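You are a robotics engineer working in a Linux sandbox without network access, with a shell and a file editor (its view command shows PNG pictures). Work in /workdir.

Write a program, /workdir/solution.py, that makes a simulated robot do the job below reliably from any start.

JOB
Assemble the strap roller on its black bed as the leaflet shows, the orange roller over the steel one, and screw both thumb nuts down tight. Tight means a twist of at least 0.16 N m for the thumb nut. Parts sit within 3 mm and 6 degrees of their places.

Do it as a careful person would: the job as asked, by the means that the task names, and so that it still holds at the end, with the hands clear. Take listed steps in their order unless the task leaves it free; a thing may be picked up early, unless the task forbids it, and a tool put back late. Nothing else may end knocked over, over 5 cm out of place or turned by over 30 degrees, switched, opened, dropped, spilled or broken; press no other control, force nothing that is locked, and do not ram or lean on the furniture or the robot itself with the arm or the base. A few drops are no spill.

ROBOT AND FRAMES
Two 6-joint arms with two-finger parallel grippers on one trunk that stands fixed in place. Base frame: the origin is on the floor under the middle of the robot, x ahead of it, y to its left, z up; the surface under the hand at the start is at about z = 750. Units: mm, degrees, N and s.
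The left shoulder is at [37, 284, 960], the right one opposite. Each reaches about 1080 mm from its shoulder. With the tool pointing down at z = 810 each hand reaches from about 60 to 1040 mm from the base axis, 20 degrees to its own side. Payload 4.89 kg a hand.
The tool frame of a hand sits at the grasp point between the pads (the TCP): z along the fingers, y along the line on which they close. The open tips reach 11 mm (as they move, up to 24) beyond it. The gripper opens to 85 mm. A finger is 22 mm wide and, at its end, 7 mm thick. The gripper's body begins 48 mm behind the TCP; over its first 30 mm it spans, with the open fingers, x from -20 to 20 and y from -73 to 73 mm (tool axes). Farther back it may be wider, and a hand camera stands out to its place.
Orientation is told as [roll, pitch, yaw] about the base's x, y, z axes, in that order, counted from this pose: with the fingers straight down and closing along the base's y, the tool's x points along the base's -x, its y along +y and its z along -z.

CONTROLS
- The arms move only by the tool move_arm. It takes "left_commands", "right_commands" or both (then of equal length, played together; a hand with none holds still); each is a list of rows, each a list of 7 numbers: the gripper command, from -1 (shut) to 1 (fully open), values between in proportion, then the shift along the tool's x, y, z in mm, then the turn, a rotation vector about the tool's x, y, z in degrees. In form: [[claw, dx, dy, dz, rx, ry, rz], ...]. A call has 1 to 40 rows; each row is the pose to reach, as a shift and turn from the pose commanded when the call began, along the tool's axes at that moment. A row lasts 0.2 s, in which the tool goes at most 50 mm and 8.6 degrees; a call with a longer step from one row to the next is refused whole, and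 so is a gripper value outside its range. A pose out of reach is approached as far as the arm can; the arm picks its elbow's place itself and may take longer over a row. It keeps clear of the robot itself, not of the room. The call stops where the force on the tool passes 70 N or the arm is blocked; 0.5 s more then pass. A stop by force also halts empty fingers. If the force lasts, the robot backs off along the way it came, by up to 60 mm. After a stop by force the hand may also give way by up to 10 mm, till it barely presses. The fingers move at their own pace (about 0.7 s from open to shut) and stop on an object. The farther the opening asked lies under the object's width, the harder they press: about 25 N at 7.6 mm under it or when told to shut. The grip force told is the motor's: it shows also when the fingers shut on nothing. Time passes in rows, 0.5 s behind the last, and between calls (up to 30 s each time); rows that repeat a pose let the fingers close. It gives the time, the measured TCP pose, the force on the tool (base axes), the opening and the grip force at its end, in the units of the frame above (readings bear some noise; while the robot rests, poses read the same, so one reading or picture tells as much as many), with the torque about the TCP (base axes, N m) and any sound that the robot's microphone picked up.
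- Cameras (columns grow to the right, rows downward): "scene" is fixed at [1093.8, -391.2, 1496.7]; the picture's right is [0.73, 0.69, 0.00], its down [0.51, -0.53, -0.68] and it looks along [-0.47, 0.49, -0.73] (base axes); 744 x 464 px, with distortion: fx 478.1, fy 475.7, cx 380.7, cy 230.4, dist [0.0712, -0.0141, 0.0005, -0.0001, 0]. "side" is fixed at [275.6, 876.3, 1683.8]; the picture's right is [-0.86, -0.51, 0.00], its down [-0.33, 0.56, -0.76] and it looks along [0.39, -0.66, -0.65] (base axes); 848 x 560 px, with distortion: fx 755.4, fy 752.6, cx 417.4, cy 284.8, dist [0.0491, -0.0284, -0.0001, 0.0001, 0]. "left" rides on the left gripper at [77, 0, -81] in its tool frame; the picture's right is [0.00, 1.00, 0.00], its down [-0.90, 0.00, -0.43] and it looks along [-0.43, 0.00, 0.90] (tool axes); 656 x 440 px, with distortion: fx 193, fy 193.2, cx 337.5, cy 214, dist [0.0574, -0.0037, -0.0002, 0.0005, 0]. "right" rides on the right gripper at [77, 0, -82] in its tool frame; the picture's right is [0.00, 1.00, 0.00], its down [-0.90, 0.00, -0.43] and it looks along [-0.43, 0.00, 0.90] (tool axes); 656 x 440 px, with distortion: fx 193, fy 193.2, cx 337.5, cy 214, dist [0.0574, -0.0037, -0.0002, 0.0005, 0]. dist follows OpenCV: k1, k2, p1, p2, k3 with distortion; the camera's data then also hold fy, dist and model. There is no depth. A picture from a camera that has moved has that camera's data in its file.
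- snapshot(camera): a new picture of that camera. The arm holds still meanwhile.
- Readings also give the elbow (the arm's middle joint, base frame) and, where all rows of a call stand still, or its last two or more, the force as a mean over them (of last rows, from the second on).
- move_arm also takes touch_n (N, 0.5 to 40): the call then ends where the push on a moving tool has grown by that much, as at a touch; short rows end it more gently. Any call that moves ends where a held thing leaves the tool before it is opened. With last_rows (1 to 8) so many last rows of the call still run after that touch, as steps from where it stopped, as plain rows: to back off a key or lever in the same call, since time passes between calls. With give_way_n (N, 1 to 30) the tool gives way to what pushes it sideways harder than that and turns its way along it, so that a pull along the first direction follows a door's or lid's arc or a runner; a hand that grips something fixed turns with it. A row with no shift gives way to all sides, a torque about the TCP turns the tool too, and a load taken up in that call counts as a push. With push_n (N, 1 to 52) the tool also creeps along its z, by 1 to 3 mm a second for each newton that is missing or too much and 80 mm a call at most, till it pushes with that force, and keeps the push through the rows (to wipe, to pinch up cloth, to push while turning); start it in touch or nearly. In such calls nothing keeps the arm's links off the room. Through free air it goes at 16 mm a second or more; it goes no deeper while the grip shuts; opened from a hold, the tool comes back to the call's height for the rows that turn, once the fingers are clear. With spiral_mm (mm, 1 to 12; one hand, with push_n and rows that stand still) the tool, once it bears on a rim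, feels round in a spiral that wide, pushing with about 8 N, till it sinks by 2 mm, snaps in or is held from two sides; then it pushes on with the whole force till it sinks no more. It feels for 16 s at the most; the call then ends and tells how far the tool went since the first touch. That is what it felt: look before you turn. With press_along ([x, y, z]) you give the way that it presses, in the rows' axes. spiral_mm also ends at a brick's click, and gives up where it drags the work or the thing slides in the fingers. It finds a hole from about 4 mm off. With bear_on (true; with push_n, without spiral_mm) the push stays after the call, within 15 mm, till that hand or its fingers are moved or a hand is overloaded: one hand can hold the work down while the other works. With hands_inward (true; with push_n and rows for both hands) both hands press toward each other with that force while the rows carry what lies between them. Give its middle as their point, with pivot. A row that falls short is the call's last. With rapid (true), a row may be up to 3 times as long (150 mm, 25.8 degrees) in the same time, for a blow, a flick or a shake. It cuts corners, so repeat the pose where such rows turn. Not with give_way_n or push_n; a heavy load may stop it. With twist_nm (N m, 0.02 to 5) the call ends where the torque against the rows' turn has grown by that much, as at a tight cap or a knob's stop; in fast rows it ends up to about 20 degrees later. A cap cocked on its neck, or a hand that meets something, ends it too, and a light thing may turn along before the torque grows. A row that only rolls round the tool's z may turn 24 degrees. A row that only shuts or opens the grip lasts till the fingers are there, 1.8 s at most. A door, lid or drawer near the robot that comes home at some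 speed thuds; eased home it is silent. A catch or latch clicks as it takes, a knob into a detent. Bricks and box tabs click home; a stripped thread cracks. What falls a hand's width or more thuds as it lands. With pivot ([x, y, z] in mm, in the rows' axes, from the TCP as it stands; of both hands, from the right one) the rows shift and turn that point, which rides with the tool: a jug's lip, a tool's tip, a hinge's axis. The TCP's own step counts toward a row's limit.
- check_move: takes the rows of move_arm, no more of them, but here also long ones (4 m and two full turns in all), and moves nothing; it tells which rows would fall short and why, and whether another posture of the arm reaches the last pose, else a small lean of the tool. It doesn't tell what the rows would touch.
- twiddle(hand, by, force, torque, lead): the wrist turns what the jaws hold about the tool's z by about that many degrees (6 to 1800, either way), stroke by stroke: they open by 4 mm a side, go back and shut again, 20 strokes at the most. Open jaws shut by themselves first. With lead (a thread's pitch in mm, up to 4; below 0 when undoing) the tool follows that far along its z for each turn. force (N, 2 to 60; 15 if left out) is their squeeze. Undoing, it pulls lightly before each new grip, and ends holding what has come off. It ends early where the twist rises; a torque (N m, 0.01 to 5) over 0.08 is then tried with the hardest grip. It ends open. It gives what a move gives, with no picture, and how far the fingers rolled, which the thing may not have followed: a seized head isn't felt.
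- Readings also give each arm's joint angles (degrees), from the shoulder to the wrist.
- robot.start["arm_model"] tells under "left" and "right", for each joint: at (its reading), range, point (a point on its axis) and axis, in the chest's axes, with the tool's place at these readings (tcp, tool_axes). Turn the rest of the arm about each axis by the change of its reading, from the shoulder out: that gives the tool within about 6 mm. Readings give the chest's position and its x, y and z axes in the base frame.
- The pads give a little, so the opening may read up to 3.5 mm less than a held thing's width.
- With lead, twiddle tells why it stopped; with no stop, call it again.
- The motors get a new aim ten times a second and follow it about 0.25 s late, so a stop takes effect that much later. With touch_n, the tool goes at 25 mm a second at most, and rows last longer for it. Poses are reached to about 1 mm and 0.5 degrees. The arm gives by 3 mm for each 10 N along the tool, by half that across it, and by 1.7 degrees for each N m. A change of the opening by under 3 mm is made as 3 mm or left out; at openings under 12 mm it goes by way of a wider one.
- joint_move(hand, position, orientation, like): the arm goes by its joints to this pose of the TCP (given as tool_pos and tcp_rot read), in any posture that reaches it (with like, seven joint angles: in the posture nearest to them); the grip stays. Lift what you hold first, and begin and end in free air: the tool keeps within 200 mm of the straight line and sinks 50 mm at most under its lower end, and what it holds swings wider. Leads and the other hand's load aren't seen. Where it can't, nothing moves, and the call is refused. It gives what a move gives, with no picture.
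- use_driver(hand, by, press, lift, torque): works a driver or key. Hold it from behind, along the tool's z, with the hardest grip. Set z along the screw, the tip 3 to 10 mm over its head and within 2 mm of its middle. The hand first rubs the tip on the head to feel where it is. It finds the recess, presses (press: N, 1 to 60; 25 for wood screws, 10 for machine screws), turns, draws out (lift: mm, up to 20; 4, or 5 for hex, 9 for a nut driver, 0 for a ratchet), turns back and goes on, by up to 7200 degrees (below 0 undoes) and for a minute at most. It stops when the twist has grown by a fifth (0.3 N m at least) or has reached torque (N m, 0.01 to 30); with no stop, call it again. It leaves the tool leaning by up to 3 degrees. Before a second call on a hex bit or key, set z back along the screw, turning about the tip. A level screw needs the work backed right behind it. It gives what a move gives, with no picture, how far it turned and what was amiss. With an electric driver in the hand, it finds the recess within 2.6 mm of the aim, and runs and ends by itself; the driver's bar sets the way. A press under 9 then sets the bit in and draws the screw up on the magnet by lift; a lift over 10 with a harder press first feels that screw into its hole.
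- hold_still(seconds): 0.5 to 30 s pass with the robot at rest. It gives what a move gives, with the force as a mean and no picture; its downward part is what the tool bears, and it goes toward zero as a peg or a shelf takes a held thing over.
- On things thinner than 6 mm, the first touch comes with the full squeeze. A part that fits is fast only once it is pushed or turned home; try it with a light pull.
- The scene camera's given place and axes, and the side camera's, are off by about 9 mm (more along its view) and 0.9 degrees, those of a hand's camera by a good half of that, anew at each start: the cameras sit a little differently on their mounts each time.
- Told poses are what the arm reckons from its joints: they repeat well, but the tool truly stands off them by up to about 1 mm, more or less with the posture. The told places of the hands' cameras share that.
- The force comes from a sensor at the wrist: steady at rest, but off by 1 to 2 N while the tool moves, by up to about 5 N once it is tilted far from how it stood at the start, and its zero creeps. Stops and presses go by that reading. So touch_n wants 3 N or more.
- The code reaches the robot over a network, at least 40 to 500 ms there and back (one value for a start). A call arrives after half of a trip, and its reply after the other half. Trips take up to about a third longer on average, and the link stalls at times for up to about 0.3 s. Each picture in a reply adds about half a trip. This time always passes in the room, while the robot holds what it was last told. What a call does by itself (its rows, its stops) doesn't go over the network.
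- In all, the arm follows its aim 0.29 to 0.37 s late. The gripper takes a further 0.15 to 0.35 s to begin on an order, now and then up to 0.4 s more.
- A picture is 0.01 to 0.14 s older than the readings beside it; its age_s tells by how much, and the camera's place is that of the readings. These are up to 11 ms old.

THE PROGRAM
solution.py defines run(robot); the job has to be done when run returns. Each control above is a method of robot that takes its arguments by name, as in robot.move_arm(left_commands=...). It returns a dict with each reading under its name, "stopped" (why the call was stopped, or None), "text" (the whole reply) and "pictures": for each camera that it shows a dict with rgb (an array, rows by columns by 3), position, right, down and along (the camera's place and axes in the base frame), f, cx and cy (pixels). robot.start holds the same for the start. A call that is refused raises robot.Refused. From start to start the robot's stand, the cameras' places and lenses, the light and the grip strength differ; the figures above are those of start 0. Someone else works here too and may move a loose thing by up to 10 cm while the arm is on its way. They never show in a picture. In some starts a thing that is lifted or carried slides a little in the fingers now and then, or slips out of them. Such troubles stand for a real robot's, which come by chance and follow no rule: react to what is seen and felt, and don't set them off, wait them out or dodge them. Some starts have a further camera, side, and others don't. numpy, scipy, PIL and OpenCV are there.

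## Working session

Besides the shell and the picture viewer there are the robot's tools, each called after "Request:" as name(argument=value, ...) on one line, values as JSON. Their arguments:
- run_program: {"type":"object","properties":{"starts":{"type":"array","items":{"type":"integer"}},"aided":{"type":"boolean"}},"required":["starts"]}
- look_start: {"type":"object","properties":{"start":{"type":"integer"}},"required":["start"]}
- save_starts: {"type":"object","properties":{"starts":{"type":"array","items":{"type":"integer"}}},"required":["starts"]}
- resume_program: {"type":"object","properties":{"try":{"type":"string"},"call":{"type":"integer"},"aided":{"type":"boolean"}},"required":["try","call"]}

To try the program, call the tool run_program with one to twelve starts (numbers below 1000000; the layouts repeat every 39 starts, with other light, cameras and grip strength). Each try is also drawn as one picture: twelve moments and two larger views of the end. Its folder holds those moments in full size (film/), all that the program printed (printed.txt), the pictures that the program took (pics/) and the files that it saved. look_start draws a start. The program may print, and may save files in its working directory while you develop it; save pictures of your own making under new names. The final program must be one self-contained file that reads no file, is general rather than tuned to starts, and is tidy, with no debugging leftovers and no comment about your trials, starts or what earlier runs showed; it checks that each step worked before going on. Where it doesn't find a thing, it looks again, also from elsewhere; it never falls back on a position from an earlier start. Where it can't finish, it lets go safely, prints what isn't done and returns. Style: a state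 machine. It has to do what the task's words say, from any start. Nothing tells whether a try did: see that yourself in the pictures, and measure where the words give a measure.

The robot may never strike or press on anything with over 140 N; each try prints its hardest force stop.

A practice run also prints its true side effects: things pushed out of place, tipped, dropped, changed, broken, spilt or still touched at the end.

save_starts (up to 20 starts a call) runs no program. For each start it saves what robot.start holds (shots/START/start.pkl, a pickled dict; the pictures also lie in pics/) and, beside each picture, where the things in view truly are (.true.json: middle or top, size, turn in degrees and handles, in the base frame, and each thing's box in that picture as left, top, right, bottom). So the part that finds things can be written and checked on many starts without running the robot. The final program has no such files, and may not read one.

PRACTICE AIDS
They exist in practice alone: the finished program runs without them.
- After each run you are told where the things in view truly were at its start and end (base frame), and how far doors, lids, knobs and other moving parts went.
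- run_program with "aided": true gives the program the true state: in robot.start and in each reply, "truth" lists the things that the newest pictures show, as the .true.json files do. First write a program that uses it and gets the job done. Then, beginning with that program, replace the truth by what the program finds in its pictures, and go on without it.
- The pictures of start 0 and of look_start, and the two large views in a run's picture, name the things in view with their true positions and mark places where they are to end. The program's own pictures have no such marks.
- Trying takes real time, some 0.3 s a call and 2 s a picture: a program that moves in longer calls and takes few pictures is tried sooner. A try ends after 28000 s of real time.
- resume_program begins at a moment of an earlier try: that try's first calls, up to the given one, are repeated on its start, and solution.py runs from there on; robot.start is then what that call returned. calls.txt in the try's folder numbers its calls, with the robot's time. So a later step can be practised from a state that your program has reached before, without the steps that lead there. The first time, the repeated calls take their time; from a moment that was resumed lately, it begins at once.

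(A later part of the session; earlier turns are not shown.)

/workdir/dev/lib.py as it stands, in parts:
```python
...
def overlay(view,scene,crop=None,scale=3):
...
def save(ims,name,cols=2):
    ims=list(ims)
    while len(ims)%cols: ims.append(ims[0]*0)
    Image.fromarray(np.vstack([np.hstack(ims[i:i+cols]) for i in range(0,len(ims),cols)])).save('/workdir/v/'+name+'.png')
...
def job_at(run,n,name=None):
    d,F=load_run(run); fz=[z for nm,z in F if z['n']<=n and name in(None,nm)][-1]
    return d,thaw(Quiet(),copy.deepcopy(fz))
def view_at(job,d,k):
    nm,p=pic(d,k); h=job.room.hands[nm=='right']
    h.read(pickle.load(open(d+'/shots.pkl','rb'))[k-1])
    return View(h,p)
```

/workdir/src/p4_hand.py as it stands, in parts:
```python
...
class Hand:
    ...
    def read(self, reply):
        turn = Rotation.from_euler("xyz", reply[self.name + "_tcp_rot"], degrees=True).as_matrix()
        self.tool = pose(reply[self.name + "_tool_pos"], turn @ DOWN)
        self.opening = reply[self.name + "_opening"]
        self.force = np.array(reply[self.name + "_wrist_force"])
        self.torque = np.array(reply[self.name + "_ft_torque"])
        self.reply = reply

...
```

```bash
cd /workdir && cat dev/trace.py dev/x2.py dev/x1.py dev/lib.py dev/t17.py dev/show.sh dev/ed.py
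```

```text
# ---- development tracing
import pickle, time, traceback
np.set_printoptions(precision=2, suppress=True, linewidth=200)
NAMES={CHEEK:'cheek',STEEL:'steel',RUBBER:'rubber',PAD:'pad',BRIDGE:'bridge',NUT:'nut',GUIDE:'guide',BED:'bed',BOARD:'board'}
def p6(m): return np.r_[m[:3,3],np.degrees(rotvec(m[:3,:3]))]
def t6(t): return np.r_[t[:3],np.degrees(t[3:])]
class Spy:
    def __init__(s,robot): s.r=robot; s.start=robot.start; s.Refused=robot.Refused; s.n=0; s.pics=0; s.clock=0; s.seen=set(); s.shots=[]
    def __getattr__(s,name):
        f=getattr(s.r,name)
        def g(**kw):
            s.n+=1; r=f(**kw); s.clock=r.get('clock',s.clock)
            if name=='snapshot':
                s.pics+=1; h=kw['camera']; print(f"    #{s.n} pic {s.pics} {h}",s.last[h+'_tool_pos'],s.last[h+'_wrist_force'])
                s.shots.append({k:v for k,v in s.last.items() if k not in('pictures','text')}); pickle.dump(s.shots,open('shots.pkl','wb'))
                for t in r.get('truth') or []:
                    c=tuple(t['centre'])
                    if c not in s.seen and s.pics>15 and 'yaw' in t: print('      TRUTH',t['name'],c,t.get('yaw'),t.get('tilt'))
                    s.seen.add(c)
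                return r
            s.last=r
            if name=='hold_still': return r
            h=kw.get('hand') or ('left' if 'left_commands' in kw else 'right')
            o={k:(np.round(v,2).tolist() if not isinstance(v,(str,bool)) else v) for k,v in kw.items() if not k.endswith('commands') and k!='hand'}
            print(f"    #{s.n} t={r['clock']} {name[:4]} {h[0]} n={len(kw.get(h+'_commands',[]))} {o or ''} p={r[h+'_tool_pos']} r={r[h+'_tcp_rot']} F={r[h+'_wrist_force']} T={r[h+'_ft_torque']} o={r[h+'_opening']}", (r['stopped'] or '').split('; the commanded')[0].replace('the force on the tool changed by as much as was asked','TOUCH'))
            extra=[l for l in r['text'].split('\n') if not l.startswith(('left_','right_','clock','chest'))]
            if name!='move_arm' or 'spiral_mm' in kw or 'sound' in r['text'] or 'heard' in r['text']: print('      TEXT',' | '.join(extra)[:700])
            return r
        return g
def wrap(cls,name,after):
    f=getattr(cls,name)
    def g(self,*a,**k):
        t=time.process_time(); r=f(self,*a,**k); after(self,a,r,time.process_time()-t); return r
    g.__name__=name; setattr(cls,name,g)
_best=best_pose
def best_pose(thing,places,views,scene,spread):
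    r=_best(thing,places,views,scene,spread)
    if r[1] is not None: print(f"      best {NAMES[thing.kind]} of {len(places)} ev={r[0]:.2f}",p6(r[1]),'' if thing.pose is None else f"d={t6(difference(r[1],thing.pose))}")
    else: print(f"      best {NAMES[thing.kind]} of {len(places)} none")
    return r
_plan=plan_transfer
def plan_transfer(part,step,*a,**k):
    t=time.process_time(); r=_plan(part,step,*a,**k)
    if r: print(f"  PLAN {step.name} {r.hand.name} w{r.width} cost {r.cost:.1f} lean {lean_of(r.source@r.grip,-1):.0f} {lean_of(r.target@r.grip,-1):.0f} seat={r.to_seat} target",p6(r.target),f"{time.process_time()-t:.1f}s")
    else: print('  PLAN none',step.name)
    return r
def _cal(s,a,r,t):
    print(f'  CAL {t:.1f}s bed',p6(s.bed.pose),'board',p6(s.board.pose),[t6(h.mount_error) for h in s.hands])
    for p in s.parts:
        if p.pose is not None: print('     ',NAMES[p.kind],p6(p.pose))
wrap(Room,'calibrate',_cal); wrap(Room,'find_parts',_cal)
wrap(Hand,'settle',lambda s,a,r,t:print('      settled err',t6(difference(s.tool,a[0]))))
STATES=[n for n in 'survey choose search approach make_room grasp carry align lower feel screw release check finish tighten recover set_down run_down inspect replan drag'.split() if hasattr(Job,n)]
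def freeze(job):
    rm=job.room; ix=lambda l,x: None if x is None else l.index(x); tr=job.transfer
    return dict(n=job.robot.n,hands=[{k:v for k,v in vars(h).items() if k not in('robot','held','reply')} for h in rm.hands],
        things=[dict(vars(t),kind=None,holder=ix(rm.hands,t.holder),base=ix(rm.things,t.base),step=ix(STEPS,t.step)) for t in rm.things],todo=len(job.todo),part=ix(rm.things,job.part),
        level=rm.level,extra={k:v for k,v in vars(job).items() if isinstance(v,(bool,int,float,str))},transfer=tr and dict(vars(tr),hand=ix(rm.hands,tr.hand)))
import copy
FROZEN=[]
def state(name):
    f=getattr(Job,name)
    def g(self,*a):
        print(f"== {name} [{self.step.name if self.step else ''}] #{self.robot.n} t={self.robot.clock}")
        FROZEN.append((name,copy.deepcopy(freeze(self)))); pickle.dump(FROZEN,open('states.pkl','wb'))
        seat=self.seat if self.surveyed else None; stp=self.step
        try: r=f(self,*a)
        except Trouble as e: print('  TROUBLE',repr(e)); raise
        if name in('lower','feel','run_down','tighten'): print('      height',round(self.height,2),'off',t6(difference(self.part.place(),self.transfer.target)))
        if name=='check' and self.part.pose is not None and self.transfer.to_seat: print('      CHECK',stp.name,'off',t6(difference(nearest_alike(self.part.kind,self.part.place(),seat[:3,:3]),seat)),'seated',self.part.step is not None)
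        return r
    g.__name__=name; setattr(Job,name,g)
for _n in STATES: state(_n)
def thaw(robot,fz):
    job=Job.__new__(Job); real=robot.start
    robot.start=pickle.load(open('/workdir/shots/0/start.pkl','rb')); Job.__init__(job,robot); robot.start=real; rm=job.room; robot.n=fz['n']
    for h,d in zip(rm.hands,fz['hands']): vars(h).update(d)
    for t,d in zip(rm.things,fz['things']):
        vars(t).update(d,kind=t.kind,holder=None if d['holder'] is None else rm.hands[d['holder']],base=None if d['base'] is None else rm.bed,step=None if d['step'] is None else STEPS[d['step']])
        if t.holder: t.holder.held=t
    job.todo=STEPS[len(STEPS)-fz['todo']:] if 'todo' in fz else STEPS[fz['step'] or 0:]; job.part=None if fz['part'] is None else rm.things[fz['part']]
    rm.level=fz['level']; vars(job).update(fz['extra'])
    if fz['transfer']: job.transfer=Transfer(**dict(fz['transfer'],hand=rm.hands[fz['transfer']['hand']]))
    return job
def run(robot):
    import sys; sys.stdout=open('log.txt','w',buffering=1)
    try: Job(Spy(robot)).run()
    except Exception: print(traceback.format_exc()[-1500:])
def rundir(run):
    import glob; r,_,s=str(run).partition('_'); return glob.glob(f'/workdir/runs/{int(r):03d}_start{s or "*"}')[0]
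def resumed(robot,run_no,n,name=None):
    import glob,sys; sys.stdout=open('log.txt','w',buffering=1)
    F=pickle.load(open(rundir(run_no)+'/states.pkl','rb'))
    nm,fz=[(nm,z) for nm,z in F if z['n']==n and name in(None,nm)][-1]
    spy=Spy(robot); spy.pics=16; job=thaw(spy,fz); spy.pics=16
    for h in job.room.hands: h.read(robot.start)
    return job,nm
def go_on(job,nm):
    job.survey=lambda: getattr(job,nm)
    try: job.run()
    except Exception: print(traceback.format_exc()[-1500:])


# ---- injected drops
import zlib
INJECT=dict(rng=None,armed=set(),job=None)
_play=Hand.play
def play(self,tools,opening=None,**o):
    job=INJECT['job']
    if self.held and job and len(job.todo) in INJECT['armed'] and 'push_n' not in o and 'twist_nm' not in o and opening is None:
        hit=np.nonzero(INJECT['rng'].random(len(tools))<1/22)[0]
        if len(hit):
            INJECT['armed'].discard(len(job.todo))
            _play(self,tools[:hit[0]+1],None,**o)
            held,self.held=self.held,None; w=self.opening
            print('  INJECT drop',NAMES[held.kind],p6(held.place()))
            _play(self,[self.aim]*2,w+7); self.held=held
            held.go_missing(); _play(self,[self.aim]*2,None); raise Trouble('the part has left the fingers')
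    return _play(self,tools,opening,**o)
Hand.play=play
def run(robot):
    import sys; sys.stdout=open('log.txt','w',buffering=1)
    rng=INJECT['rng']=np.random.default_rng(zlib.crc32(robot.start['pictures']['left']['rgb'].tobytes()))
    first=rng.integers(0,8); n=len(STEPS)
    INJECT['armed']={n-k for k in range(n) if k>=first or rng.random()<0.15}; print('armed',sorted(INJECT['armed']))
    try: INJECT['job']=Job(Spy(robot)); INJECT['job'].run()
    except Exception: print(traceback.format_exc()[-1500:])
def run(robot):
  try:
    job,nm=resumed(robot,15,267,'screw'); h=job.hand; R=job.robot
    def rep(): print('      height',round(job.height,2),'off',t6(difference(job.part.place(),job.transfer.target)))
    def truth():
        h.rest(); r=R.snapshot(camera=h.name); print(h.torque,h.force)
        print([(t['centre'],t['yaw'],t['tilt']) for t in r['truth'] if t['name'] in('thumb nut','roller bed','bridge bar')])
    h.follow([raised(h.aim,-10)],1.0,touch_n=4); rep(); h.held=None
    done=0
    while done<2100:
        a=min(30*((h.reach(h.aim)[1]+166)//30),2100-done)
        st=h.roll(a,23.5,a/360*1.25,twist_nm=0.12); done+=a
        h.set_fingers(38)
        if st: break
        if done<2100:
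            h.roll(-30*((166-h.reach(h.aim)[1])//30),23.5); h.set_fingers(0)
        if done<700: truth()
    h.roll(h.reach(h.aim)[1],23.5); truth()
    r=R.twiddle(hand=h.name,by=720,lead=1.25,torque=0.25); h.read(r); h.aim=h.tool; h.asked=h.opening; print(r['text']); truth()
    h.set_fingers(0); h.rest(); print(h.torque)
    for tw in (0.1,0.1,0.1):
        h.roll(10,0.5,twist_nm=tw); h.rest(); print('after',h.torque,h.reach(h.tool)[1])
    truth(); h.set_fingers(38); truth()
  except Exception: print(traceback.format_exc())
import glob,pickle,json,time,sys
for f in sorted(glob.glob('/workdir/src/p[0-9]*.py')): exec(compile(open(f).read(),f,'exec'))
from PIL import Image
class FakeRobot:
    def __init__(s,start): s.start=start
def overlay(view,scene,crop=None,scale=3):
    im=cv2.resize(np.clip(view.image,0,255).astype(np.uint8),None,fx=scale,fy=scale,interpolation=cv2.INTER_CUBIC)
    for t in scene:
        if t.pose is None or t.holder not in (None,view.hand): continue
        idx,_=view.showing(t,scene)
        if len(idx)==0: continue
        for u in view.project(apply(t.place(view.tool),t.kind.shape.points[idx]))[0]:
            cv2.circle(im,(int(((u[0]+.5)*scale-.5)*16),int(((u[1]+.5)*scale-.5)*16)),14,(255,0,255),-1,cv2.LINE_AA,4)
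    if crop: im=im[crop[1]*scale:crop[3]*scale,crop[0]*scale:crop[2]*scale]
    return np.ascontiguousarray(im[::-1,::-1])
def save(ims,name,cols=2):
    ims=list(ims)
    while len(ims)%cols: ims.append(ims[0]*0)
    Image.fromarray(np.vstack([np.hstack(ims[i:i+cols]) for i in range(0,len(ims),cols)])).save('/workdir/v/'+name+'.png')
LAYOUT=[(CHEEK,45,150,37,0),(CHEEK,45,-132,37,-90),(STEEL,57,-235,19,0),(RUBBER,-3,-235,19,0),(PAD,-37,150,14,0),(PAD,-37,-127,14,0),(BRIDGE,-55,-245,14,0),(NUT,57,-330,8.5,15),(NUT,57,-390,8.5,15),(GUIDE,-30,-380,23.5,90)]
BEDS=[(760,155),(860,105),(760,55),(810,155),(810,105),(860,5),(810,55),(760,105)]
def bed_of(s):
    for f in glob.glob(f'/workdir/shots/{s%39}/pics/*.true.json'):
        for t in json.load(open(f))['things']:
            if t['name']=='rubber roller': return (t['centre'][0]+3,t['centre'][1]+235)
def true_scene(b):
    B=pose([b[0],b[1],774]); return [Thing(BED,B),Thing(BOARD,B)]+[Thing(k,B@pose([x,y,z],about(Z,a))) for k,x,y,z,a in LAYOUT]
NAMES={CHEEK:'cheek',STEEL:'steel',RUBBER:'rubber',PAD:'pad',BRIDGE:'bridge',NUT:'nut',GUIDE:'guide',BED:'bed',BOARD:'board'}
def load_run(run,start=None):
    """job states and pictures of a dev run"""
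    d=rundir(run)
    return d,pickle.load(open(d+'/states.pkl','rb'))
def pic_of(d,n):
    f=sorted(glob.glob(f'{d}/pics/{n:03d}_*.png'))[0]; p=json.load(open(f[:-4]+'.json')); p['rgb']=np.array(Image.open(f).convert('RGB')); return f.split('_')[-1][:-4],p
exec(open('/workdir/dev/trace.py').read())
class Quiet:
    def __init__(s): s.start=None; s.n=0; s.Refused=Exception
def pics_of(d):
    n=len(pickle.load(open(d+'/shots.pkl','rb')))
    return [f for f in sorted(glob.glob(d+'/pics/*.png')) if not f.split('/')[-1].startswith('000_')][-n:]
def pic(d,k):
    f=pics_of(d)[k-1]; p=json.load(open(f[:-4]+'.json')); p['rgb']=np.array(Image.open(f).convert('RGB')); return f.split('_')[-1][:-4],p
def job_at(run,n,name=None):
    d,F=load_run(run); fz=[z for nm,z in F if z['n']<=n and name in(None,nm)][-1]
    return d,thaw(Quiet(),copy.deepcopy(fz))
def view_at(job,d,k):
    nm,p=pic(d,k); h=job.room.hands[nm=='right']
    h.read(pickle.load(open(d+'/shots.pkl','rb'))[k-1])
    return View(h,p)
exec(open('dev/lib.py').read())
import re
def first_search(run,which=0):
    L=open(rundir(run)+'/log.txt').read()
    m=list(re.finditer(r'== search \[(.*?)\] #(\d+).*\n((?:(?!==).*\n)*)',L))[which]
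    ks=[int(k) for k in re.findall(r'pic (\d+)',m.group(3))]
    d,job=job_at(run,int(m.group(2)),'search'); return d,job,ks
ims=[]
for run in sys.argv[1:]:
    d,job,ks=first_search(run); views=[view_at(job,d,k) for k in ks[:2]]; rm=job.room; part=job.part
    t=time.time(); sc,part.pose=rm.locate(part,views,part.last_seen[:3,3],130,[]); print(time.time()-t)
    for v in views:
        u=v.project(part.place()[:3,3][None])[0][0].astype(int); ims.append(overlay(v,[part],(u[0]-45,u[1]-40,u[0]+45,u[1]+40),4))
save(ims,'a',4)
#!/bin/bash
# show.sh RUN[_START] [from [to]] : compact log
r=${1%%_*}; s=${1#*_}; [ "$s" = "$1" ] && s='*'
f=$(ls -d /workdir/runs/$(printf %03d $r)_start$s | head -1)/log.txt
sed -n "${2:-1},${3:-99999}p" $f | grep -v "TRUTH \(orange p\|cream\|roller bed\)" | sed -E "s/ T=\[[^]]*\]//; s/\{'touch_n': ([0-9.]+)\}/tn\1/; s/stopped in row ([0-9]+) \((left|right) hand\):/row\1/; s/ +/ /g; s/, /,/g; s/(left|right) joints allow a turn about the tool's z of/spin/" | cut -c1-${W:-210}
def sub(f,a,b):
    f=path(f); s=open(f).read(); assert s.count(a)==1,(f,a,s.count(a)); open(f,'w').write(s.replace(a,b))
def between(f,a,b,new):
    f=path(f); s=open(f).read(); assert s.count(a)==1,(f,a,s.count(a)); i=s.index(a); j=s.index(b,i); open(f,'w').write(s[:i]+new+s[j:])
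def path(f):
    import glob; return glob.glob(f'/workdir/src/p{f}_*.py')[0] if isinstance(f,int) else f
```

View /workdir/start0/pics/000_side.png

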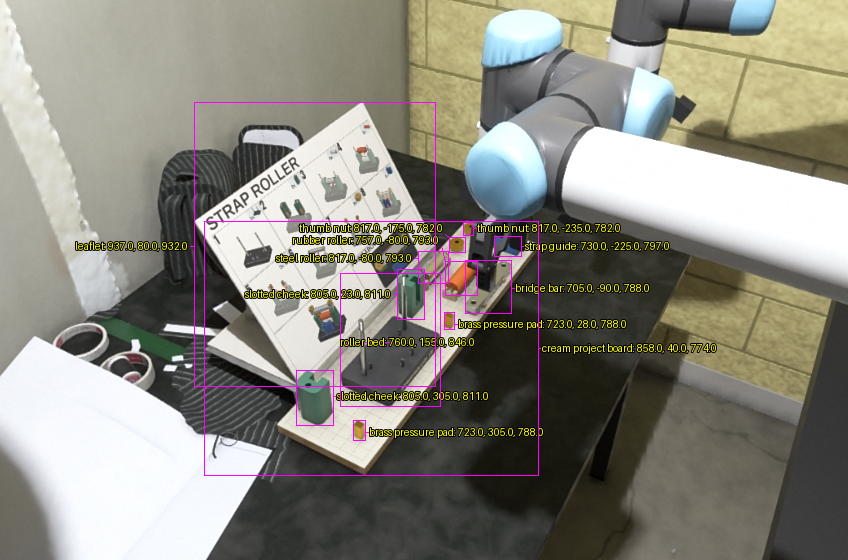

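```bash
cd /workdir && ls runs/020_start12 && grep -n "^==\|INJECT\|TROUBLE\|PLAN" runs/020_start12/log.txt | tail -70; nproc; free -g
```

```text
calls.txt
film
film.png
log.txt
pics
printed.txt
shots.pkl
solution.py
states.pkl
564:== align [right pressure pad] #323 t=740.8
573:== lower [right pressure pad] #328 t=746.8
576:== release [right pressure pad] #329 t=748.4
579:== check [right pressure pad] #331 t=752.1
583:== choose [right pressure pad] #333 t=753.3
584:  PLAN right pressure pad left w14.0 cost 1.7 lean 3 3 seat=True target [821.38  61.89 875.44   0.02   0.02  -0.01] 0.2s
585:== approach [right pressure pad] #333 t=753.3
591:== make_room [right pressure pad] #337 t=760.7
592:== grasp [right pressure pad] #337 t=760.7
596:== carry [right pressure pad] #340 t=767.8
598:== align [right pressure pad] #341 t=772.8
608:== lower [right pressure pad] #346 t=779.6
611:== release [right pressure pad] #347 t=782.6
614:== check [right pressure pad] #349 t=786.1
621:== choose [bridge bar] #351 t=787.3
622:  PLAN bridge bar left w24.0 cost 0.9 lean 0 0 seat=True target [ 821.61  104.68  895.39 -179.97    0.25   -0.02] 0.1s
623:== approach [bridge bar] #351 t=787.3
629:== make_room [bridge bar] #355 t=793.0
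630:== grasp [bridge bar] #355 t=793.0
634:== carry [bridge bar] #358 t=800.2
636:  INJECT drop bridge [ 786.67  -41.95  897.34 -179.89    0.23    0.03]
640:  TROUBLE Trouble('the part has left the fingers')
642:== recover [bridge bar] #361 t=806.4
645:== choose [bridge bar] #363 t=809.6
646:== search [bridge bar] #363 t=809.6
665:== choose [bridge bar] #379 t=847.4
666:  PLAN none bridge bar
667:== drag [bridge bar] #379 t=847.4
672:== choose [bridge bar] #383 t=867.5
673:== search [bridge bar] #383 t=867.5
690:== choose [bridge bar] #398 t=900.3
691:  PLAN none bridge bar
692:== drag [bridge bar] #398 t=900.3
698:== choose [bridge bar] #403 t=924.0
699:== search [bridge bar] #403 t=924.0
718:== choose [bridge bar] #419 t=961.4
719:  PLAN none bridge bar
720:== drag [bridge bar] #419 t=961.4
724:== choose [bridge bar] #422 t=978.1
725:== search [bridge bar] #422 t=978.1
742:== choose [bridge bar] #437 t=1009.4
743:  PLAN none bridge bar
744:== drag [bridge bar] #437 t=1009.4
750:== choose [bridge bar] #442 t=1033.0
751:== search [bridge bar] #442 t=1033.0
771:== choose [bridge bar] #458 t=1070.7
772:  PLAN none bridge bar
773:== drag [bridge bar] #458 t=1070.7
778:== choose [bridge bar] #462 t=1094.9
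779:== search [bridge bar] #462 t=1094.9
797:== choose [bridge bar] #477 t=1130.8
798:  PLAN none bridge bar
799:== drag [bridge bar] #477 t=1130.8
805:== choose [bridge bar] #482 t=1154.9
806:== search [bridge bar] #482 t=1154.9
825:== choose [bridge bar] #498 t=1192.5
826:  PLAN none bridge bar
827:== drag [bridge bar] #498 t=1192.5
833:== choose [bridge bar] #503 t=1216.2
834:== search [bridge bar] #503 t=1216.2
853:== choose [bridge bar] #519 t=1253.9
854:  PLAN none bridge bar
855:== drag [bridge bar] #519 t=1253.9
860:== choose [bridge bar] #523 t=1277.2
861:== search [bridge bar] #523 t=1277.2
879:== choose [bridge bar] #538 t=1312.6
880:  PLAN none bridge bar
881:== drag [bridge bar] #538 t=1312.6
887:== choose [bridge bar] #543 t=1336.1
888:== finish [bridge bar] #543 t=1336.1
2
               total        used        free      shared  buff/cache   available
Mem:               3           0           3           0           0           3
Swap:              0           0           0
```

```bash
cd /workdir && dev/show.sh 20_12 634 720 | cut -c1-170; grep -n "^== search\|INJECT" runs/020_start14/log.txt | head -30
```

```text
== carry [bridge bar] #358 t=800.2
 #359 t=803.6 move l n=12 p=[786.7,-42.0,912.6] r=[-0.1,-0.1,-90.2] F=[0.0,-0.1,-0.7] o=23.9 
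 INJECT drop bridge [ 786.67 -41.95 897.34 -179.89 0.23 0.03]
 #360 t=805.2 move l n=2 p=[786.7,-42.0,912.8] r=[-0.1,-0.1,-90.2] F=[0.2,-0.4,0.0] o=31.2 
 TEXT spin: [100.0,-240.0] | heard: thud
 #361 t=806.4 move l n=2 p=[786.7,-42.0,912.8] r=[-0.1,-0.1,-90.2] F=[0.2,-0.5,-0.1] o=31.2 
 TROUBLE Trouble('the part has left the fingers')
bridge bar: the part has left the fingers
== recover [bridge bar] #361 t=806.4
 #362 t=807.6 move l n=2 p=[786.7,-42.0,912.8] r=[-0.1,-0.1,-90.2] F=[0.1,-0.4,0.2] o=31.2 
 #363 t=809.6 move l n=6 p=[786.7,-42.2,967.6] r=[0.0,-0.1,-90.2] F=[0.2,-1.1,-0.2] o=31.2 
== choose [bridge bar] #363 t=809.6
== search [bridge bar] #363 t=809.6
 #364 t=813.6 move l n=16 p=[429.1,379.9,1098.8] r=[-0.2,0.1,0.1] F=[-0.1,-0.5,0.4] o=31.2 
 #365 t=817.5 move r n=15 p=[782.3,-40.5,940.0] r=[-0.1,-0.1,-44.9] F=[0.9,-0.1,1.4] o=85.3 
 #367 pic 74 right [782.2,-40.6,940.0] [0.7,0.0,1.5]
 TRUTH bridge bar (775.0,-44.0,798.0) -86.0 90
 #368 t=822.8 move r n=15 p=[784.5,-45.4,940.6] r=[0.3,0.0,45.0] F=[0.7,0.0,1.3] o=85.3 
 #370 pic 75 right [784.5,-45.4,940.8] [0.6,-0.1,1.4]
 best bridge of 6 ev=0.44 [746.82 64.64 787.62 0.02 0. -0.07] 
 best bridge of 4 ev=0.30 [821.24 105.01 895.24 0.18 -5.03 0.57] 
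 best bridge of 10 ev=0.63 [856.11 -35.16 841.51 1.23 56.99 2.58] 
 #371 t=834.7 move r n=10 p=[856.4,-28.8,925.0] r=[0.1,-10.0,99.9] F=[0.9,-0.1,1.8] o=85.3 
 #373 pic 76 right [856.4,-29.0,925.2] [0.8,-0.1,1.8]
 #374 t=840.4 move r n=17 p=[843.4,-38.5,925.4] r=[1.7,-23.5,-1.2] F=[-0.9,-0.9,0.0] o=85.3 
 #376 pic 77 right [843.2,-38.3,925.2] [-0.8,-1.0,0.4]
 #377 t=846.2 move r n=17 p=[850.1,-44.6,925.7] r=[3.0,-7.4,-100.7] F=[0.2,-0.9,1.3] o=85.3 
 #379 pic 78 right [850.2,-44.6,925.5] [0.3,-0.7,1.2]
 best bridge of 4 ev=0.31 [882.2 -24.61 785.24 -11.34 89.48 11.33] 
 best bridge of 4 ev=0.21 [820.61 105.21 896.83 1.26 -4.02 -0.04] 
 best bridge of 10 ev=0.45 [893.01 -46.51 811.73 158.74 0.32 -84.29] 
== choose [bridge bar] #379 t=847.4
 PLAN none bridge bar
== drag [bridge bar] #379 t=847.4
 #380 t=858.8 move r n=17 p=[893.7,-50.6,870.7] r=[10.1,0.1,-0.2] F=[0.8,-0.7,1.9] o=0.0 
 #381 t=862.5 move r n=13 tn5.0 p=[892.3,-51.1,841.4] r=[10.1,0.1,-0.3] F=[0.5,-0.2,2.2] o=0.0 row13 TOUCH
 #382 t=865.7 move r n=12 {'push_n': 7.0,'press_along': [-0.0,-0.17,0.98]} p=[863.3,-68.7,827.3] r=[10.1,0.1,-0.3] F=[1.0,-0.6,1.6] o=0.0 
 #383 t=867.5 move r n=5 p=[862.9,-68.2,877.9] r=[10.1,0.1,-0.3] F=[1.3,-0.5,1.3] o=0.0 
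== choose [bridge bar] #383 t=867.5
== search [bridge bar] #383 t=867.5
 #384 t=870.4 move r n=10 p=[845.9,-43.2,941.4] r=[0.0,0.0,-45.0] F=[0.7,0.0,1.3] o=84.8 
 #386 pic 79 right [846.2,-43.7,941.5] [0.4,-0.1,1.3]
 #387 t=875.7 move r n=15 p=[847.1,-50.4,941.0] r=[0.3,0.1,45.0] F=[0.5,0.0,1.7] o=84.8 
 #389 pic 80 right [847.1,-50.3,941.1] [0.5,-0.1,1.6]
 best bridge of 6 ev=0.73 [774.47 -45.05 785.42 -4.31 89.93 4.32] 
 best bridge of 4 ev=0.39 [822.37 103.68 902.56 -3.07 -1.23 -0.63] 
 best bridge of 10 ev=0.74 [774.5 -45.07 786.37 -3.78 90.14 4.72] 
 #390 t=887.6 move r n=11 p=[775.0,-47.6,888.0] r=[-0.1,-10.0,100.4] F=[0.6,0.3,2.3] o=84.8 
 #392 pic 81 right [775.0,-47.5,888.0] [0.8,0.2,2.3]
 #393 t=893.3 move r n=17 p=[754.0,-45.6,886.1] r=[-0.2,-19.9,0.3] F=[-0.1,-1.2,0.6] o=84.8 
 #395 pic 82 right [753.8,-45.7,885.3] [-0.2,-1.3,0.9]
 #396 t=899.1 move r n=17 p=[774.2,-42.4,887.5] r=[-0.1,-10.1,-99.8] F=[0.1,0.0,2.0] o=84.8 
 #398 pic 83 right [774.3,-42.3,887.4] [0.1,-0.1,1.9]
 best bridge of 2 ev=0.59 [774.38 -45.38 785.57 -4.15 89.94 4.19] 
 best bridge of 4 ev=0.35 [821.59 104.61 894.87 1.15 -0.81 0.62] 
 best bridge of 8 ev=0.73 [775.29 -45.11 798.18 4.88 90.76 11.86] 
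== choose [bridge bar] #398 t=900.3
 PLAN none bridge bar
== drag [bridge bar] #398 t=900.3
 #399 t=911.6 move r n=17 p=[430.3,-380.3,1101.0] r=[0.2,0.0,0.1] F=[1.0,-0.3,2.6] o=84.8 
 #400 t=915.8 move l n=17 p=[773.8,-45.3,857.4] r=[0.0,0.3,0.0] F=[-0.2,-0.4,0.1] o=0.0 
 #401 t=919.0 move l n=12 tn5.0 p=[775.5,-45.0,835.2] r=[0.2,-0.4,0.0] F=[-0.1,-0.9,-0.2] o=0.0 row12 TOUCH
 #402 t=922.2 move l n=12 {'push_n': 7.0,'press_along': [-0.0,-0.0,1.0]} p=[775.7,-78.7,828.8] r=[0.3,-0.4,0.0] F=[-0.7,1.5,6.3] o=0.0 
 #403 t=924.0 move l n=5 p=[775.4,-79.6,876.3] r=[0.1,-0.4,0.0] F=[-0.3,-0.3,-0.9] o=0.0 
== choose [bridge bar] #403 t=924.0
== search [bridge bar] #403 t=924.0
 #404 t=928.4 move l n=18 p=[432.1,380.0,1101.6] r=[0.0,-0.1,0.0] F=[-0.1,-0.9,-0.5] o=0.0 
 #405 t=932.0 move r n=14 p=[771.3,-41.9,941.3] r=[-0.2,0.0,-45.0] F=[0.2,-1.2,2.0] o=84.8 
 #407 pic 84 right [772.1,-42.3,942.0] [0.4,-0.6,1.3]
 TRUTH bridge bar (776.0,-46.0,798.0) -85.0 90
 #408 t=937.3 move r n=15 p=[773.1,-48.9,941.7] r=[0.2,0.0,45.1] F=[0.7,-0.5,1.8] o=84.8 
 #410 pic 85 right [773.1,-48.9,941.7] [0.8,-0.8,1.5]
 best bridge of 6 ev=0.51 [ 739.94 -164.25 785.29 0.01 89.81 0. ] 
 best bridge of 4 ev=0.27 [818.64 104.25 906.06 0.16 8.23 1.18] 
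 best bridge of 10 ev=0.60 [ 849.59 -38.51 849.94 1.65 -133.93 -0.66] 
 #411 t=948.8 move r n=10 p=[848.7,-31.9,934.8] r=[0.2,-10.1,100.3] F=[0.5,-0.2,1.7] o=84.8 
 #413 pic 86 right [848.8,-32.2,934.8] [0.6,-0.5,1.6]
 #414 t=954.5 move r n=17 p=[841.2,-38.9,934.8] r=[0.2,-20.2,-0.1] F=[-0.7,-1.4,0.8] o=84.8 
 #416 pic 87 right [841.1,-38.8,934.5] [-0.6,-1.3,0.9]
 #417 t=960.2 move r n=17 p=[843.1,-47.7,934.0] r=[3.1,-7.6,-100.5] F=[0.1,-0.2,1.7] o=84.8 
 #419 pic 88 right [843.1,-47.7,934.0] [0.3,-0.7,1.8]
 best bridge of 5 ev=0.36 [872.76 -18.91 785.61 -2.71 89.97 2.83] 
 best bridge of 4 ev=0.22 [821.4 104.76 903.26 0.34 -3.85 0. ] 
 best bridge of 10 ev=0.47 [ 891.29 -71.2 814.24 -84.79 0.88 -157.52] 
== choose [bridge bar] #419 t=961.4
 PLAN none bridge bar
== drag [bridge bar] #419 t=961.4
321:  INJECT drop bridge [ 780.18 -112.68  854.06    0.3   179.96    0.14]
330:== search [bridge bar] #171 t=371.0
358:== search [bridge bar] #191 t=433.3
433:  INJECT drop nut [ 842.84 -222.3   822.51    0.02    0.04  -79.5 ]
442:== search [left thumb nut] #239 t=541.1
496:== search [left thumb nut] #272 t=609.2
611:  INJECT drop nut [ 866.97 -336.21  797.04    0.      0.01   74.84]
620:== search [right thumb nut] #350 t=816.1
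759:  INJECT drop guide [779.05 -33.24 957.72   0.58   1.31 -21.03]
769:== search [strap guide] #440 t=1058.6
```

```bash
cd /workdir && cat > dev/t19.py <<'EOF'
exec(open('dev/lib.py').read())
run=sys.argv[1]; n=int(sys.argv[2]); ks=[int(k) for k in sys.argv[3:]]
d,job=job_at(run,n)
ims=[overlay(view_at(job,d,k),job.room.things,scale=1) [::1] for k in ks]
ims=[cv2.resize(np.ascontiguousarray(view_at(job,d,k).image.clip(0,255).astype(np.uint8)[::-1,::-1]),None,fx=1.4,fy=1.4,interpolation=cv2.INTER_CUBIC) for k in ks]
save(ims,'a',2)
EOF
python3 dev/t19.py 20_12 363 74 75 81 82
```

```text
(no output)
```

View /workdir/v/a.png

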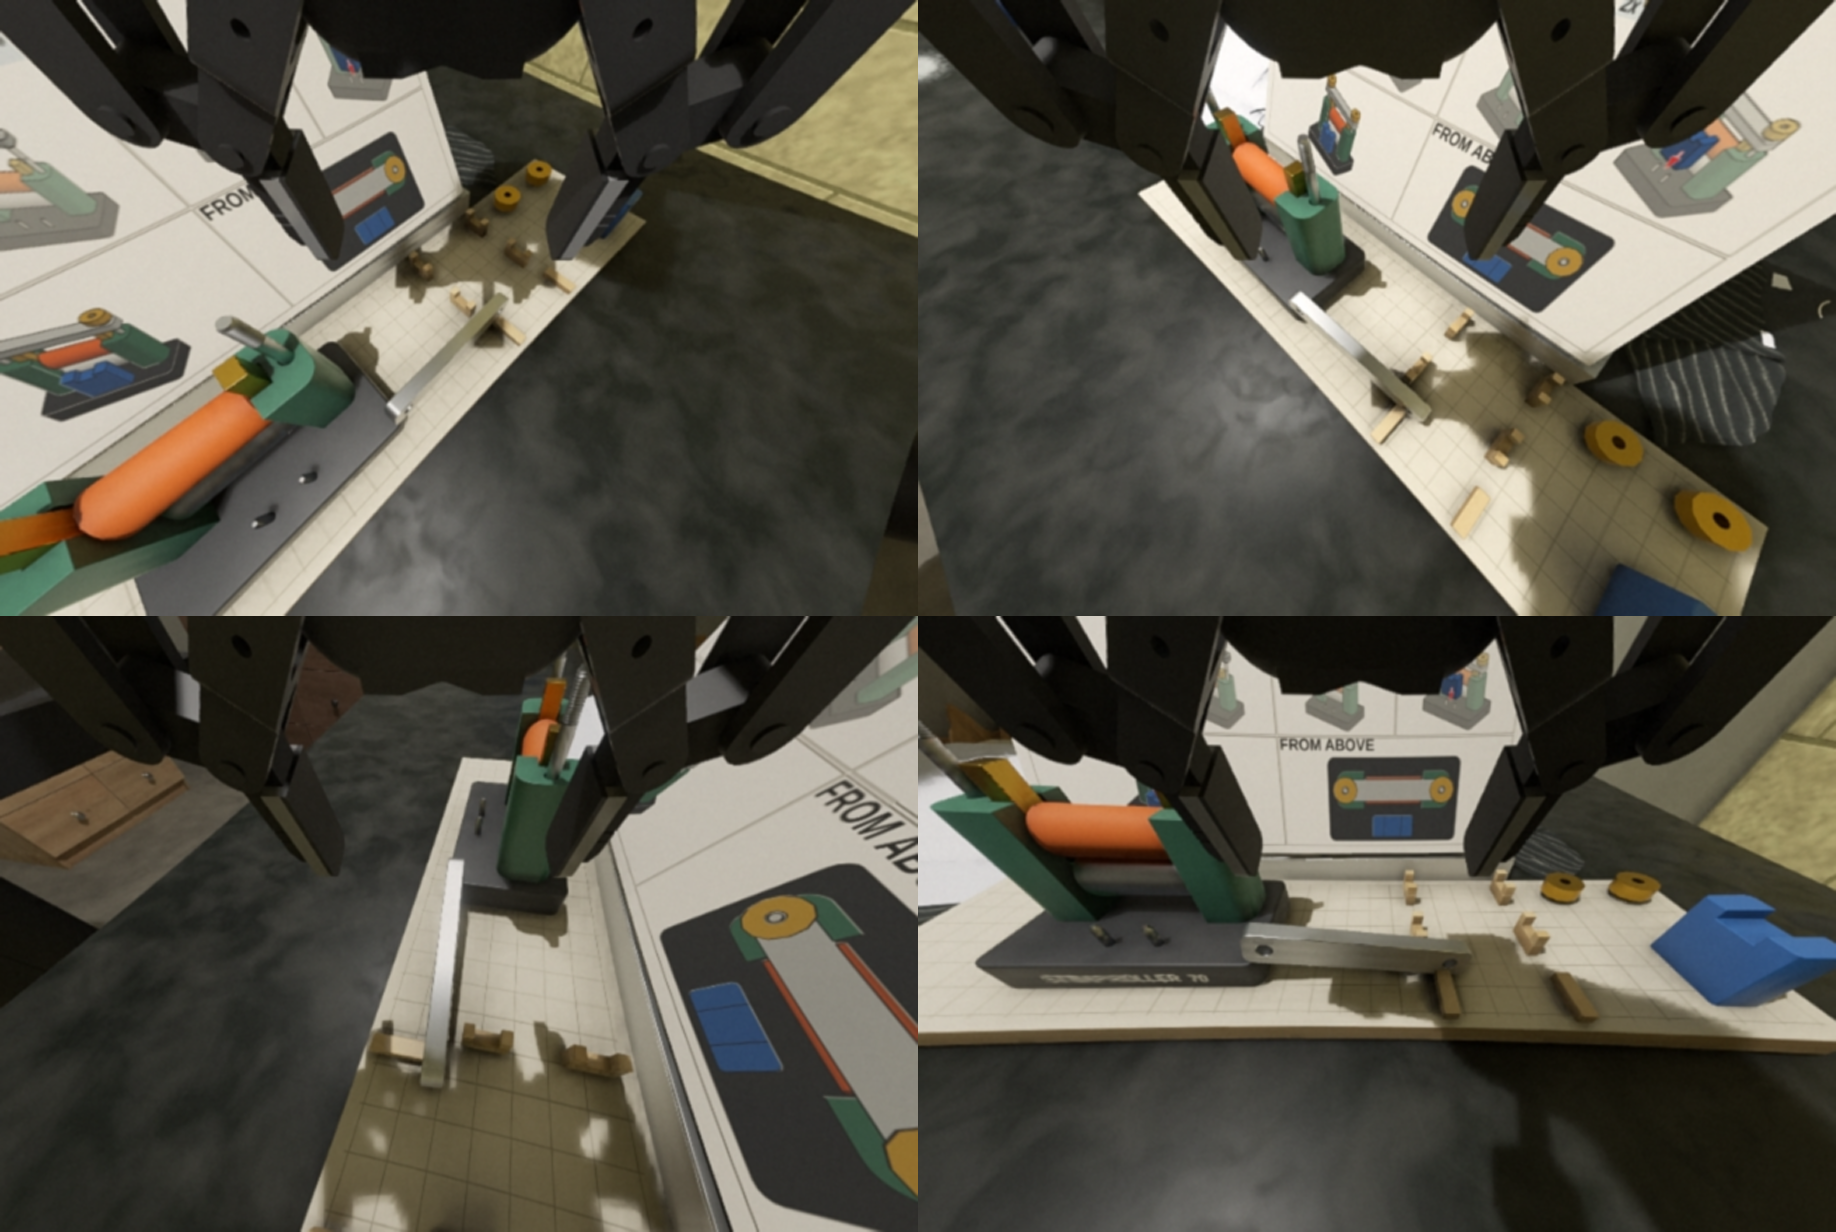

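```bash
cd /workdir && cat > dev/t20.py <<'EOF'
import re,glob,sys,numpy as np
TN={'cheek':'slotted cheek','steel':'steel roller','rubber':'rubber roller','pad':'brass pressure pad','bridge':'bridge bar','nut':'thumb nut','guide':'strap guide'}
for f in sorted(glob.glob(f'/workdir/runs/{sys.argv[1]}_start*/log.txt')):
    L=open(f).read(); print(f.split('/')[-2])
    for m in re.finditer(r'== search \[(.*?)\] #(\d+).*\n((?:(?!==).*\n)*)',L):
        b=re.findall(r'best (\w+) of (\d+) (?:ev=([\d.]+) \[([^\]]*)\]|none)',m.group(3))
        if not b: continue
        k=b[0][0]; last=[(float(e),np.array(p.split(),float)) for _,n,e,p in b[-3:] if e]
        T=re.findall(r'TRUTH '+TN[k]+r' \(([^)]*)\) (\S+) (\S+)',L[:m.end()])
        T=[(np.array(t[0].split(','),float),t[1],t[2]) for t in T[-3:]]
        print('  ',m.group(2),k,'pics',len(re.findall('pic ',m.group(3))),'first',[e for _,n,e,p in b[:3]],'last',[(e,round(float(min([np.linalg.norm(p[:3]-t[0]) for t in T] or [-1])))) for e,p in last], T[-1][0] if T else '',T[-1][1:] if T else '')
EOF
python3 dev/t20.py 020
```

```text
020_start11
   59 cheek pics 5 first ['0.69', '0.11', '0.68'] last [(0.7, 0), (0.12, 153), (0.7, 0)] [846. 255. 811.] ('80.0', '0')
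   103 cheek pics 5 first ['0.69', '0.08', '0.71'] last [(0.73, 1), (0.07, 89), (0.73, 1)] [854.  24. 811.] ('1.0', '0')
   153 steel pics 5 first ['0.24', '0.18', '0.53'] last [(0.33, 12), (0.17, 190), (0.55, 1)] [866.  -8. 800.] ('-166.0', '71')
   201 rubber pics 5 first ['0.44', '', '0.70'] last [(0.29, 8), (0.11, 226), (0.7, 1)] [808. -65. 800.] ('88.0', '110')
   250 pad pics 5 first ['0.60', '0.08', '0.53'] last [(0.67, -1), (0.1, -1), (0.64, -1)]  
   285 pad pics 5 first ['0.17', '0.63', '0.52'] last [(0.61, 1), (0.61, 1)] [823. 199. 876.] ('90.0', '1')
   318 pad pics 5 first ['0.18', '0.61', '0.39'] last [(0.65, 1), (0.65, 1)] [822. 114. 876.] ('-91.0', '1')
   363 nut pics 5 first ['0.71', '', '0.73'] last [(0.64, 0), (0.64, 1)] [ 867. -176.  782.] ('-96.0', '0')
   474 nut pics 5 first ['0.71', '0.06', '0.72'] last [(0.71, 0), (0.04, 122), (0.71, 0)] [760.   8. 782.] ('-120.0', '0')
   577 guide pics 5 first ['', '0.72', '0.47'] last [(0.2, 15), (0.71, 1)] [780. 155. 823.] ('-89.0', '0')
020_start12
   58 cheek pics 5 first ['0.58', '0.07', '0.58'] last [(0.65, -1), (0.06, -1), (0.64, -1)]  
   104 cheek pics 5 first ['0.74', '0.11', '0.70'] last [(0.74, 1), (0.09, 69), (0.74, 1)] [847. -18. 811.] ('-21.0', '0')
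   159 steel pics 5 first ['0.62', '0.19', '0.62'] last [(0.54, 1), (0.15, 152), (0.6, 2)] [861. -37. 791.] ('-169.0', '87')
   209 rubber pics 5 first ['0.18', '0.74', '0.73'] last [(0.73, 1), (0.72, 1)] [821. 105. 855.] ('177.0', '90')
   236 pad pics 5 first ['0.49', '0.10', '0.34'] last [(0.6, 1), (0.12, 138), (0.58, 0)] [779. 235. 788.] ('-84.0', '0')
   280 pad pics 5 first ['0.44', '0.15', '0.42'] last [(0.56, 1), (0.11, 48), (0.56, 1)] [792.  15. 781.] ('-89.0', '90')
   363 bridge pics 5 first ['0.44', '0.30', '0.63'] last [(0.31, 110), (0.21, 185), (0.45, 119)] [775. -44. 798.] ('-86.0', '90')
   383 bridge pics 5 first ['0.73', '0.39', '0.74'] last [(0.59, 13), (0.35, 183), (0.73, 1)] [775. -44. 798.] ('-86.0', '90')
   403 bridge pics 5 first ['0.51', '0.27', '0.60'] last [(0.36, 101), (0.22, 188), (0.47, 119)] [776. -46. 798.] ('-85.0', '90')
   422 bridge pics 5 first ['0.52', '0.28', '0.72'] last [(0.55, 13), (0.25, 184), (0.72, 0)] [776. -46. 798.] ('-85.0', '90')
   442 bridge pics 5 first ['0.47', '0.28', '0.63'] last [(0.33, 126), (0.27, 183), (0.5, 134)] [776. -48. 798.] ('-85.0', '90')
   462 bridge pics 5 first ['0.46', '', '0.76'] last [(0.63, 11), (0.24, 184), (0.72, 1)] [776. -49. 797.] ('-85.0', '90')
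   482 bridge pics 5 first ['0.68', '0.26', '0.61'] last [(0.68, 1), (0.27, 190), (0.68, 1)] [779. -73. 786.] ('-86.0', '90')
   503 bridge pics 5 first ['0.49', '0.24', '0.65'] last [(0.32, 116), (0.16, 194), (0.45, 119)] [ 780. -107.  786.] ('-86.0', '90')
   523 bridge pics 5 first ['0.75', '0.39', '0.75'] last [(0.72, 1), (0.37, 191), (0.73, 1)] [ 780. -107.  786.] ('-86.0', '90')
020_start13
   59 cheek pics 5 first ['0.22', '0.12', '0.70'] last [(0.28, 15), (0.12, 36), (0.69, 1)] [869.  21. 836.] ('83.0', '0')
   128 steel pics 5 first ['0.38', '0.31', '0.46'] last [(0.37, 7), (0.17, 177), (0.48, 2)] [ 922. -145.  795.] ('-168.0', '100')
   177 rubber pics 5 first ['', '0.79', '0.79'] last [(0.76, 1), (0.74, 1)] [871.   5. 855.] ('0.0', '90')
   213 pad pics 5 first ['0.16', '0.63', '0.36'] last [(0.63, 0), (0.62, 0)] [872.  48. 876.] ('-90.0', '2')
   241 pad pics 5 first ['0.58', '0.17', '0.60'] last [(0.64, 0), (0.1, 60), (0.64, 0)] [ 825. -115.  788.] ('-79.0', '0')
   285 bridge pics 5 first ['0.45', '0.04', '0.55'] last [(0.68, 1), (0.07, 256), (0.69, 1)] [ 809. -221.  788.] ('-90.0', '0')
   328 nut pics 5 first ['0.70', '', '0.73'] last [(0.64, 0), (0.64, 1)] [ 917. -326.  782.] ('-95.0', '0')
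   476 guide pics 5 first ['0.69', '0.06', '0.69'] last [(0.69, 0), (0.05, 162), (0.69, 0)] [ 830. -153.  797.] ('53.0', '0')
020_start14
   171 bridge pics 5 first ['0.48', '0.29', '0.59'] last [(0.33, 114), (0.27, 221), (0.47, 129)] [ 776. -112.  785.] ('-82.0', '6')
   191 bridge pics 5 first ['0.71', '', '0.78'] last [(0.62, 4), (0.31, 206), (0.76, 1)] [ 776. -112.  785.] ('-82.0', '6')
   239 nut pics 5 first ['0.49', '', '0.65'] last [(0.38, 4), (0.64, 1)] [ 843. -231.  787.] ('-122.0', '63')
   272 nut pics 5 first ['0.74', '', '0.73'] last [(0.65, 1), (0.65, 1)] [760. -80. 782.] ('163.0', '0')
   350 nut pics 5 first ['0.69', '', '0.70'] last [(0.63, 1), (0.64, 1)] [ 867. -336.  782.] ('-80.0', '0')
   440 guide pics 5 first ['0.64', '0.09', '0.74'] last [(0.67, 0), (0.08, 198), (0.67, 0)] [653. -85. 763.] ('-165.0', '90')
020_start15
   77 cheek pics 5 first ['0.74', '0.07', '0.75'] last [(0.75, 1), (0.07, 79), (0.75, 1)] [794. -16. 811.] ('-33.0', '0')
   132 steel pics 5 first ['0.16', '0.59', '0.59'] last [(0.17, 27), (0.57, 0), (0.59, 2)] [771. 106. 825.] ('179.0', '90')
   159 rubber pics 5 first ['0.53', '', '0.67'] last [(0.38, 8), (0.02, 246), (0.68, 0)] [ 757. -125.  802.] ('42.0', '101')
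   210 pad pics 5 first ['0.26', '0.63', ''] last [(0.64, 1), (0.64, 1)] [773. 148. 876.] ('-90.0', '9')
   238 pad pics 5 first ['0.68', '0.17', '0.69'] last [(0.68, 1), (0.11, 53), (0.68, 1)] [735.   3. 779.] ('-50.0', '90')
   258 pad pics 5 first ['0.61', '0.13', '0.62'] last [(0.64, 1), (0.11, 50), (0.65, 1)] [735.   3. 779.] ('-50.0', '90')
   321 bridge pics 5 first ['0.45', '0.27', '0.65'] last [(0.36, 160), (0.18, 232), (0.47, 138)] [719. -96. 788.] ('-94.0', '0')
   341 bridge pics 5 first ['0.79', '0.37', '0.79'] last [(0.78, 1), (0.38, 246), (0.78, 1)] [719. -96. 788.] ('-94.0', '0')
   368 bridge pics 5 first ['0.66', '0.27', '0.64'] last [(0.54, 5), (0.26, 206), (0.68, 1)] [725. -66. 792.] ('-102.0', '91')
   389 bridge pics 5 first ['0.85', '0.22', '0.85'] last [(0.84, 1), (0.24, 204), (0.84, 1)] [669. -60. 756.] ('-93.0', '180')
   410 bridge pics 5 first ['0.85', '0.21', '0.85'] last [(0.84, 34), (0.2, 206), (0.84, 34)] [669. -60. 756.] ('-93.0', '180')
   461 nut pics 5 first ['0.70', '', '0.71'] last [(0.63, 1), (0.63, 1)] [709. -31. 782.] ('-110.0', '0')
   536 nut pics 5 first ['0.70', '0.14', '0.70'] last [(0.65, 1), (0.06, 122), (0.65, 1)] [808. -54. 782.] ('-60.0', '0')
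   625 guide pics 5 first ['0.75', '0.10', '0.76'] last [(0.74, 1), (0.09, 152), (0.73, 1)] [643.   2. 763.] ('1.0', '90')
020_start16
   46 steel pics 20 first ['0.29', '', '0.46'] last [(0.52, -1), (0.52, -1)]  
   123 cheek pics 5 first ['0.70', '0.10', '0.69'] last [(0.71, 1), (0.07, 75), (0.72, 2)] [798. 275. 811.] ('89.0', '0')
   172 cheek pics 5 first ['0.74', '0.09', '0.75'] last [(0.74, 1), (0.08, 71), (0.74, 1)] [792.  39. 811.] ('-38.0', '0')
   223 steel pics 5 first ['0.46', '0.24', '0.58'] last [(0.42, 4), (0.2, 168), (0.58, 1)] [803.  17. 797.] ('-101.0', '103')
   276 rubber pics 5 first ['0.15', '0.78', '0.74'] last [(0.76, 1), (0.75, 1)] [772. 154. 855.] ('145.0', '90')
   303 pad pics 5 first ['0.71', '0.17', '0.72'] last [(0.67, 2), (0.11, 131), (0.68, 2)] [750. 279. 779.] ('-112.0', '90')
   418 pad pics 5 first ['0.11', '0.19', '0.62'] last [(0.21, 10), (0.61, 1)] [773. 192. 875.] ('89.0', '43')
020_start17
   82 cheek pics 5 first ['0.73', '0.23', '0.73'] last [(0.71, 1), (0.22, 33), (0.71, 1)] [904.  46. 836.] ('-91.0', '0')
   174 rubber pics 5 first ['0.53', '', '0.62'] last [(0.37, 8), (0.01, 244), (0.64, 0)] [ 857. -125.  802.] ('81.0', '101')
   228 pad pics 5 first ['0.26', '0.65', '0.38'] last [(0.66, 2), (0.66, 2)] [875. 147. 876.] ('-90.0', '6')
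   255 pad pics 5 first ['0.57', '0.15', '0.52'] last [(0.59, 1), (0.1, 85), (0.56, 1)] [836.  -6. 788.] ('-89.0', '0')
   281 pad pics 5 first ['0.53', '0.15', '0.55'] last [(0.59, 1), (0.07, 85), (0.57, 1)] [830.  -2. 788.] ('-89.0', '0')
   327 bridge pics 5 first ['0.38', '', '0.68'] last [(0.46, 152)] [ 804. -141.  788.] ('-90.0', '0')
   346 bridge pics 5 first ['0.69', '0.25', '0.70'] last [(0.71, 1), (0.26, 281), (0.71, 1)] [ 804. -141.  788.] ('-90.0', '0')
   392 nut pics 5 first ['0.42', '', '0.70'] last [(0.24, 20), (0.7, 1)] [858. -91. 801.] ('-103.0', '16')
   485 nut pics 5 first ['0.66', '', '0.71'] last [(0.6, 1), (0.6, 1)] [ 905. -253.  782.] ('-95.0', '0')
   587 guide pics 5 first ['0.65', '', '0.68'] last [(0.68, 0), (0.68, 0)] [ 826. -216.  798.] ('-2.0', '0')
020_start19
   119 rubber pics 5 first ['0.46', '0.18', '0.66'] last [(0.21, 15), (0.12, 199), (0.66, 1)] [807. -38. 808.] ('0.0', '90')
   163 pad pics 5 first ['0.63', '0.20', '0.61'] last [(0.64, 2), (0.11, 121), (0.63, 2)] [787. 261. 788.] ('-143.0', '0')
   203 pad pics 5 first ['0.48', '0.31', '0.62'] last [(0.23, 14), (0.66, 2)] [822. 188. 875.] ('-1.0', '90')
   221 pad pics 5 first ['0.19', '0.25', '0.60'] last [(0.21, 11), (0.66, 2)] [822. 188. 875.] ('-1.0', '90')
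   239 pad pics 5 first ['0.19', '0.25', '0.58'] last [(0.23, 14), (0.66, 2)] [822. 188. 875.] ('-1.0', '90')
   305 pad pics 5 first ['0.31', '0.62', '0.43'] last [(0.64, 1), (0.64, 1)] [822. 112. 876.] ('-90.0', '0')
   331 bridge pics 5 first ['0.38', '0.15', '0.62'] last [(0.33, -1), (0.14, -1), (0.5, -1)]  
   351 bridge pics 5 first ['0.73', '0.15', '0.78'] last [(0.75, -1), (0.22, -1), (0.75, -1)]  
   398 nut pics 5 first ['0.47', '', '0.70'] last [(0.39, 3), (0.68, 1)] [798. -22. 786.] ('-123.0', '47')
   570 guide pics 5 first ['0.68', '', '0.69'] last [(0.72, 1), (0.13, 329), (0.72, 1)] [ 778. -172.  798.] ('-15.0', '0')
```

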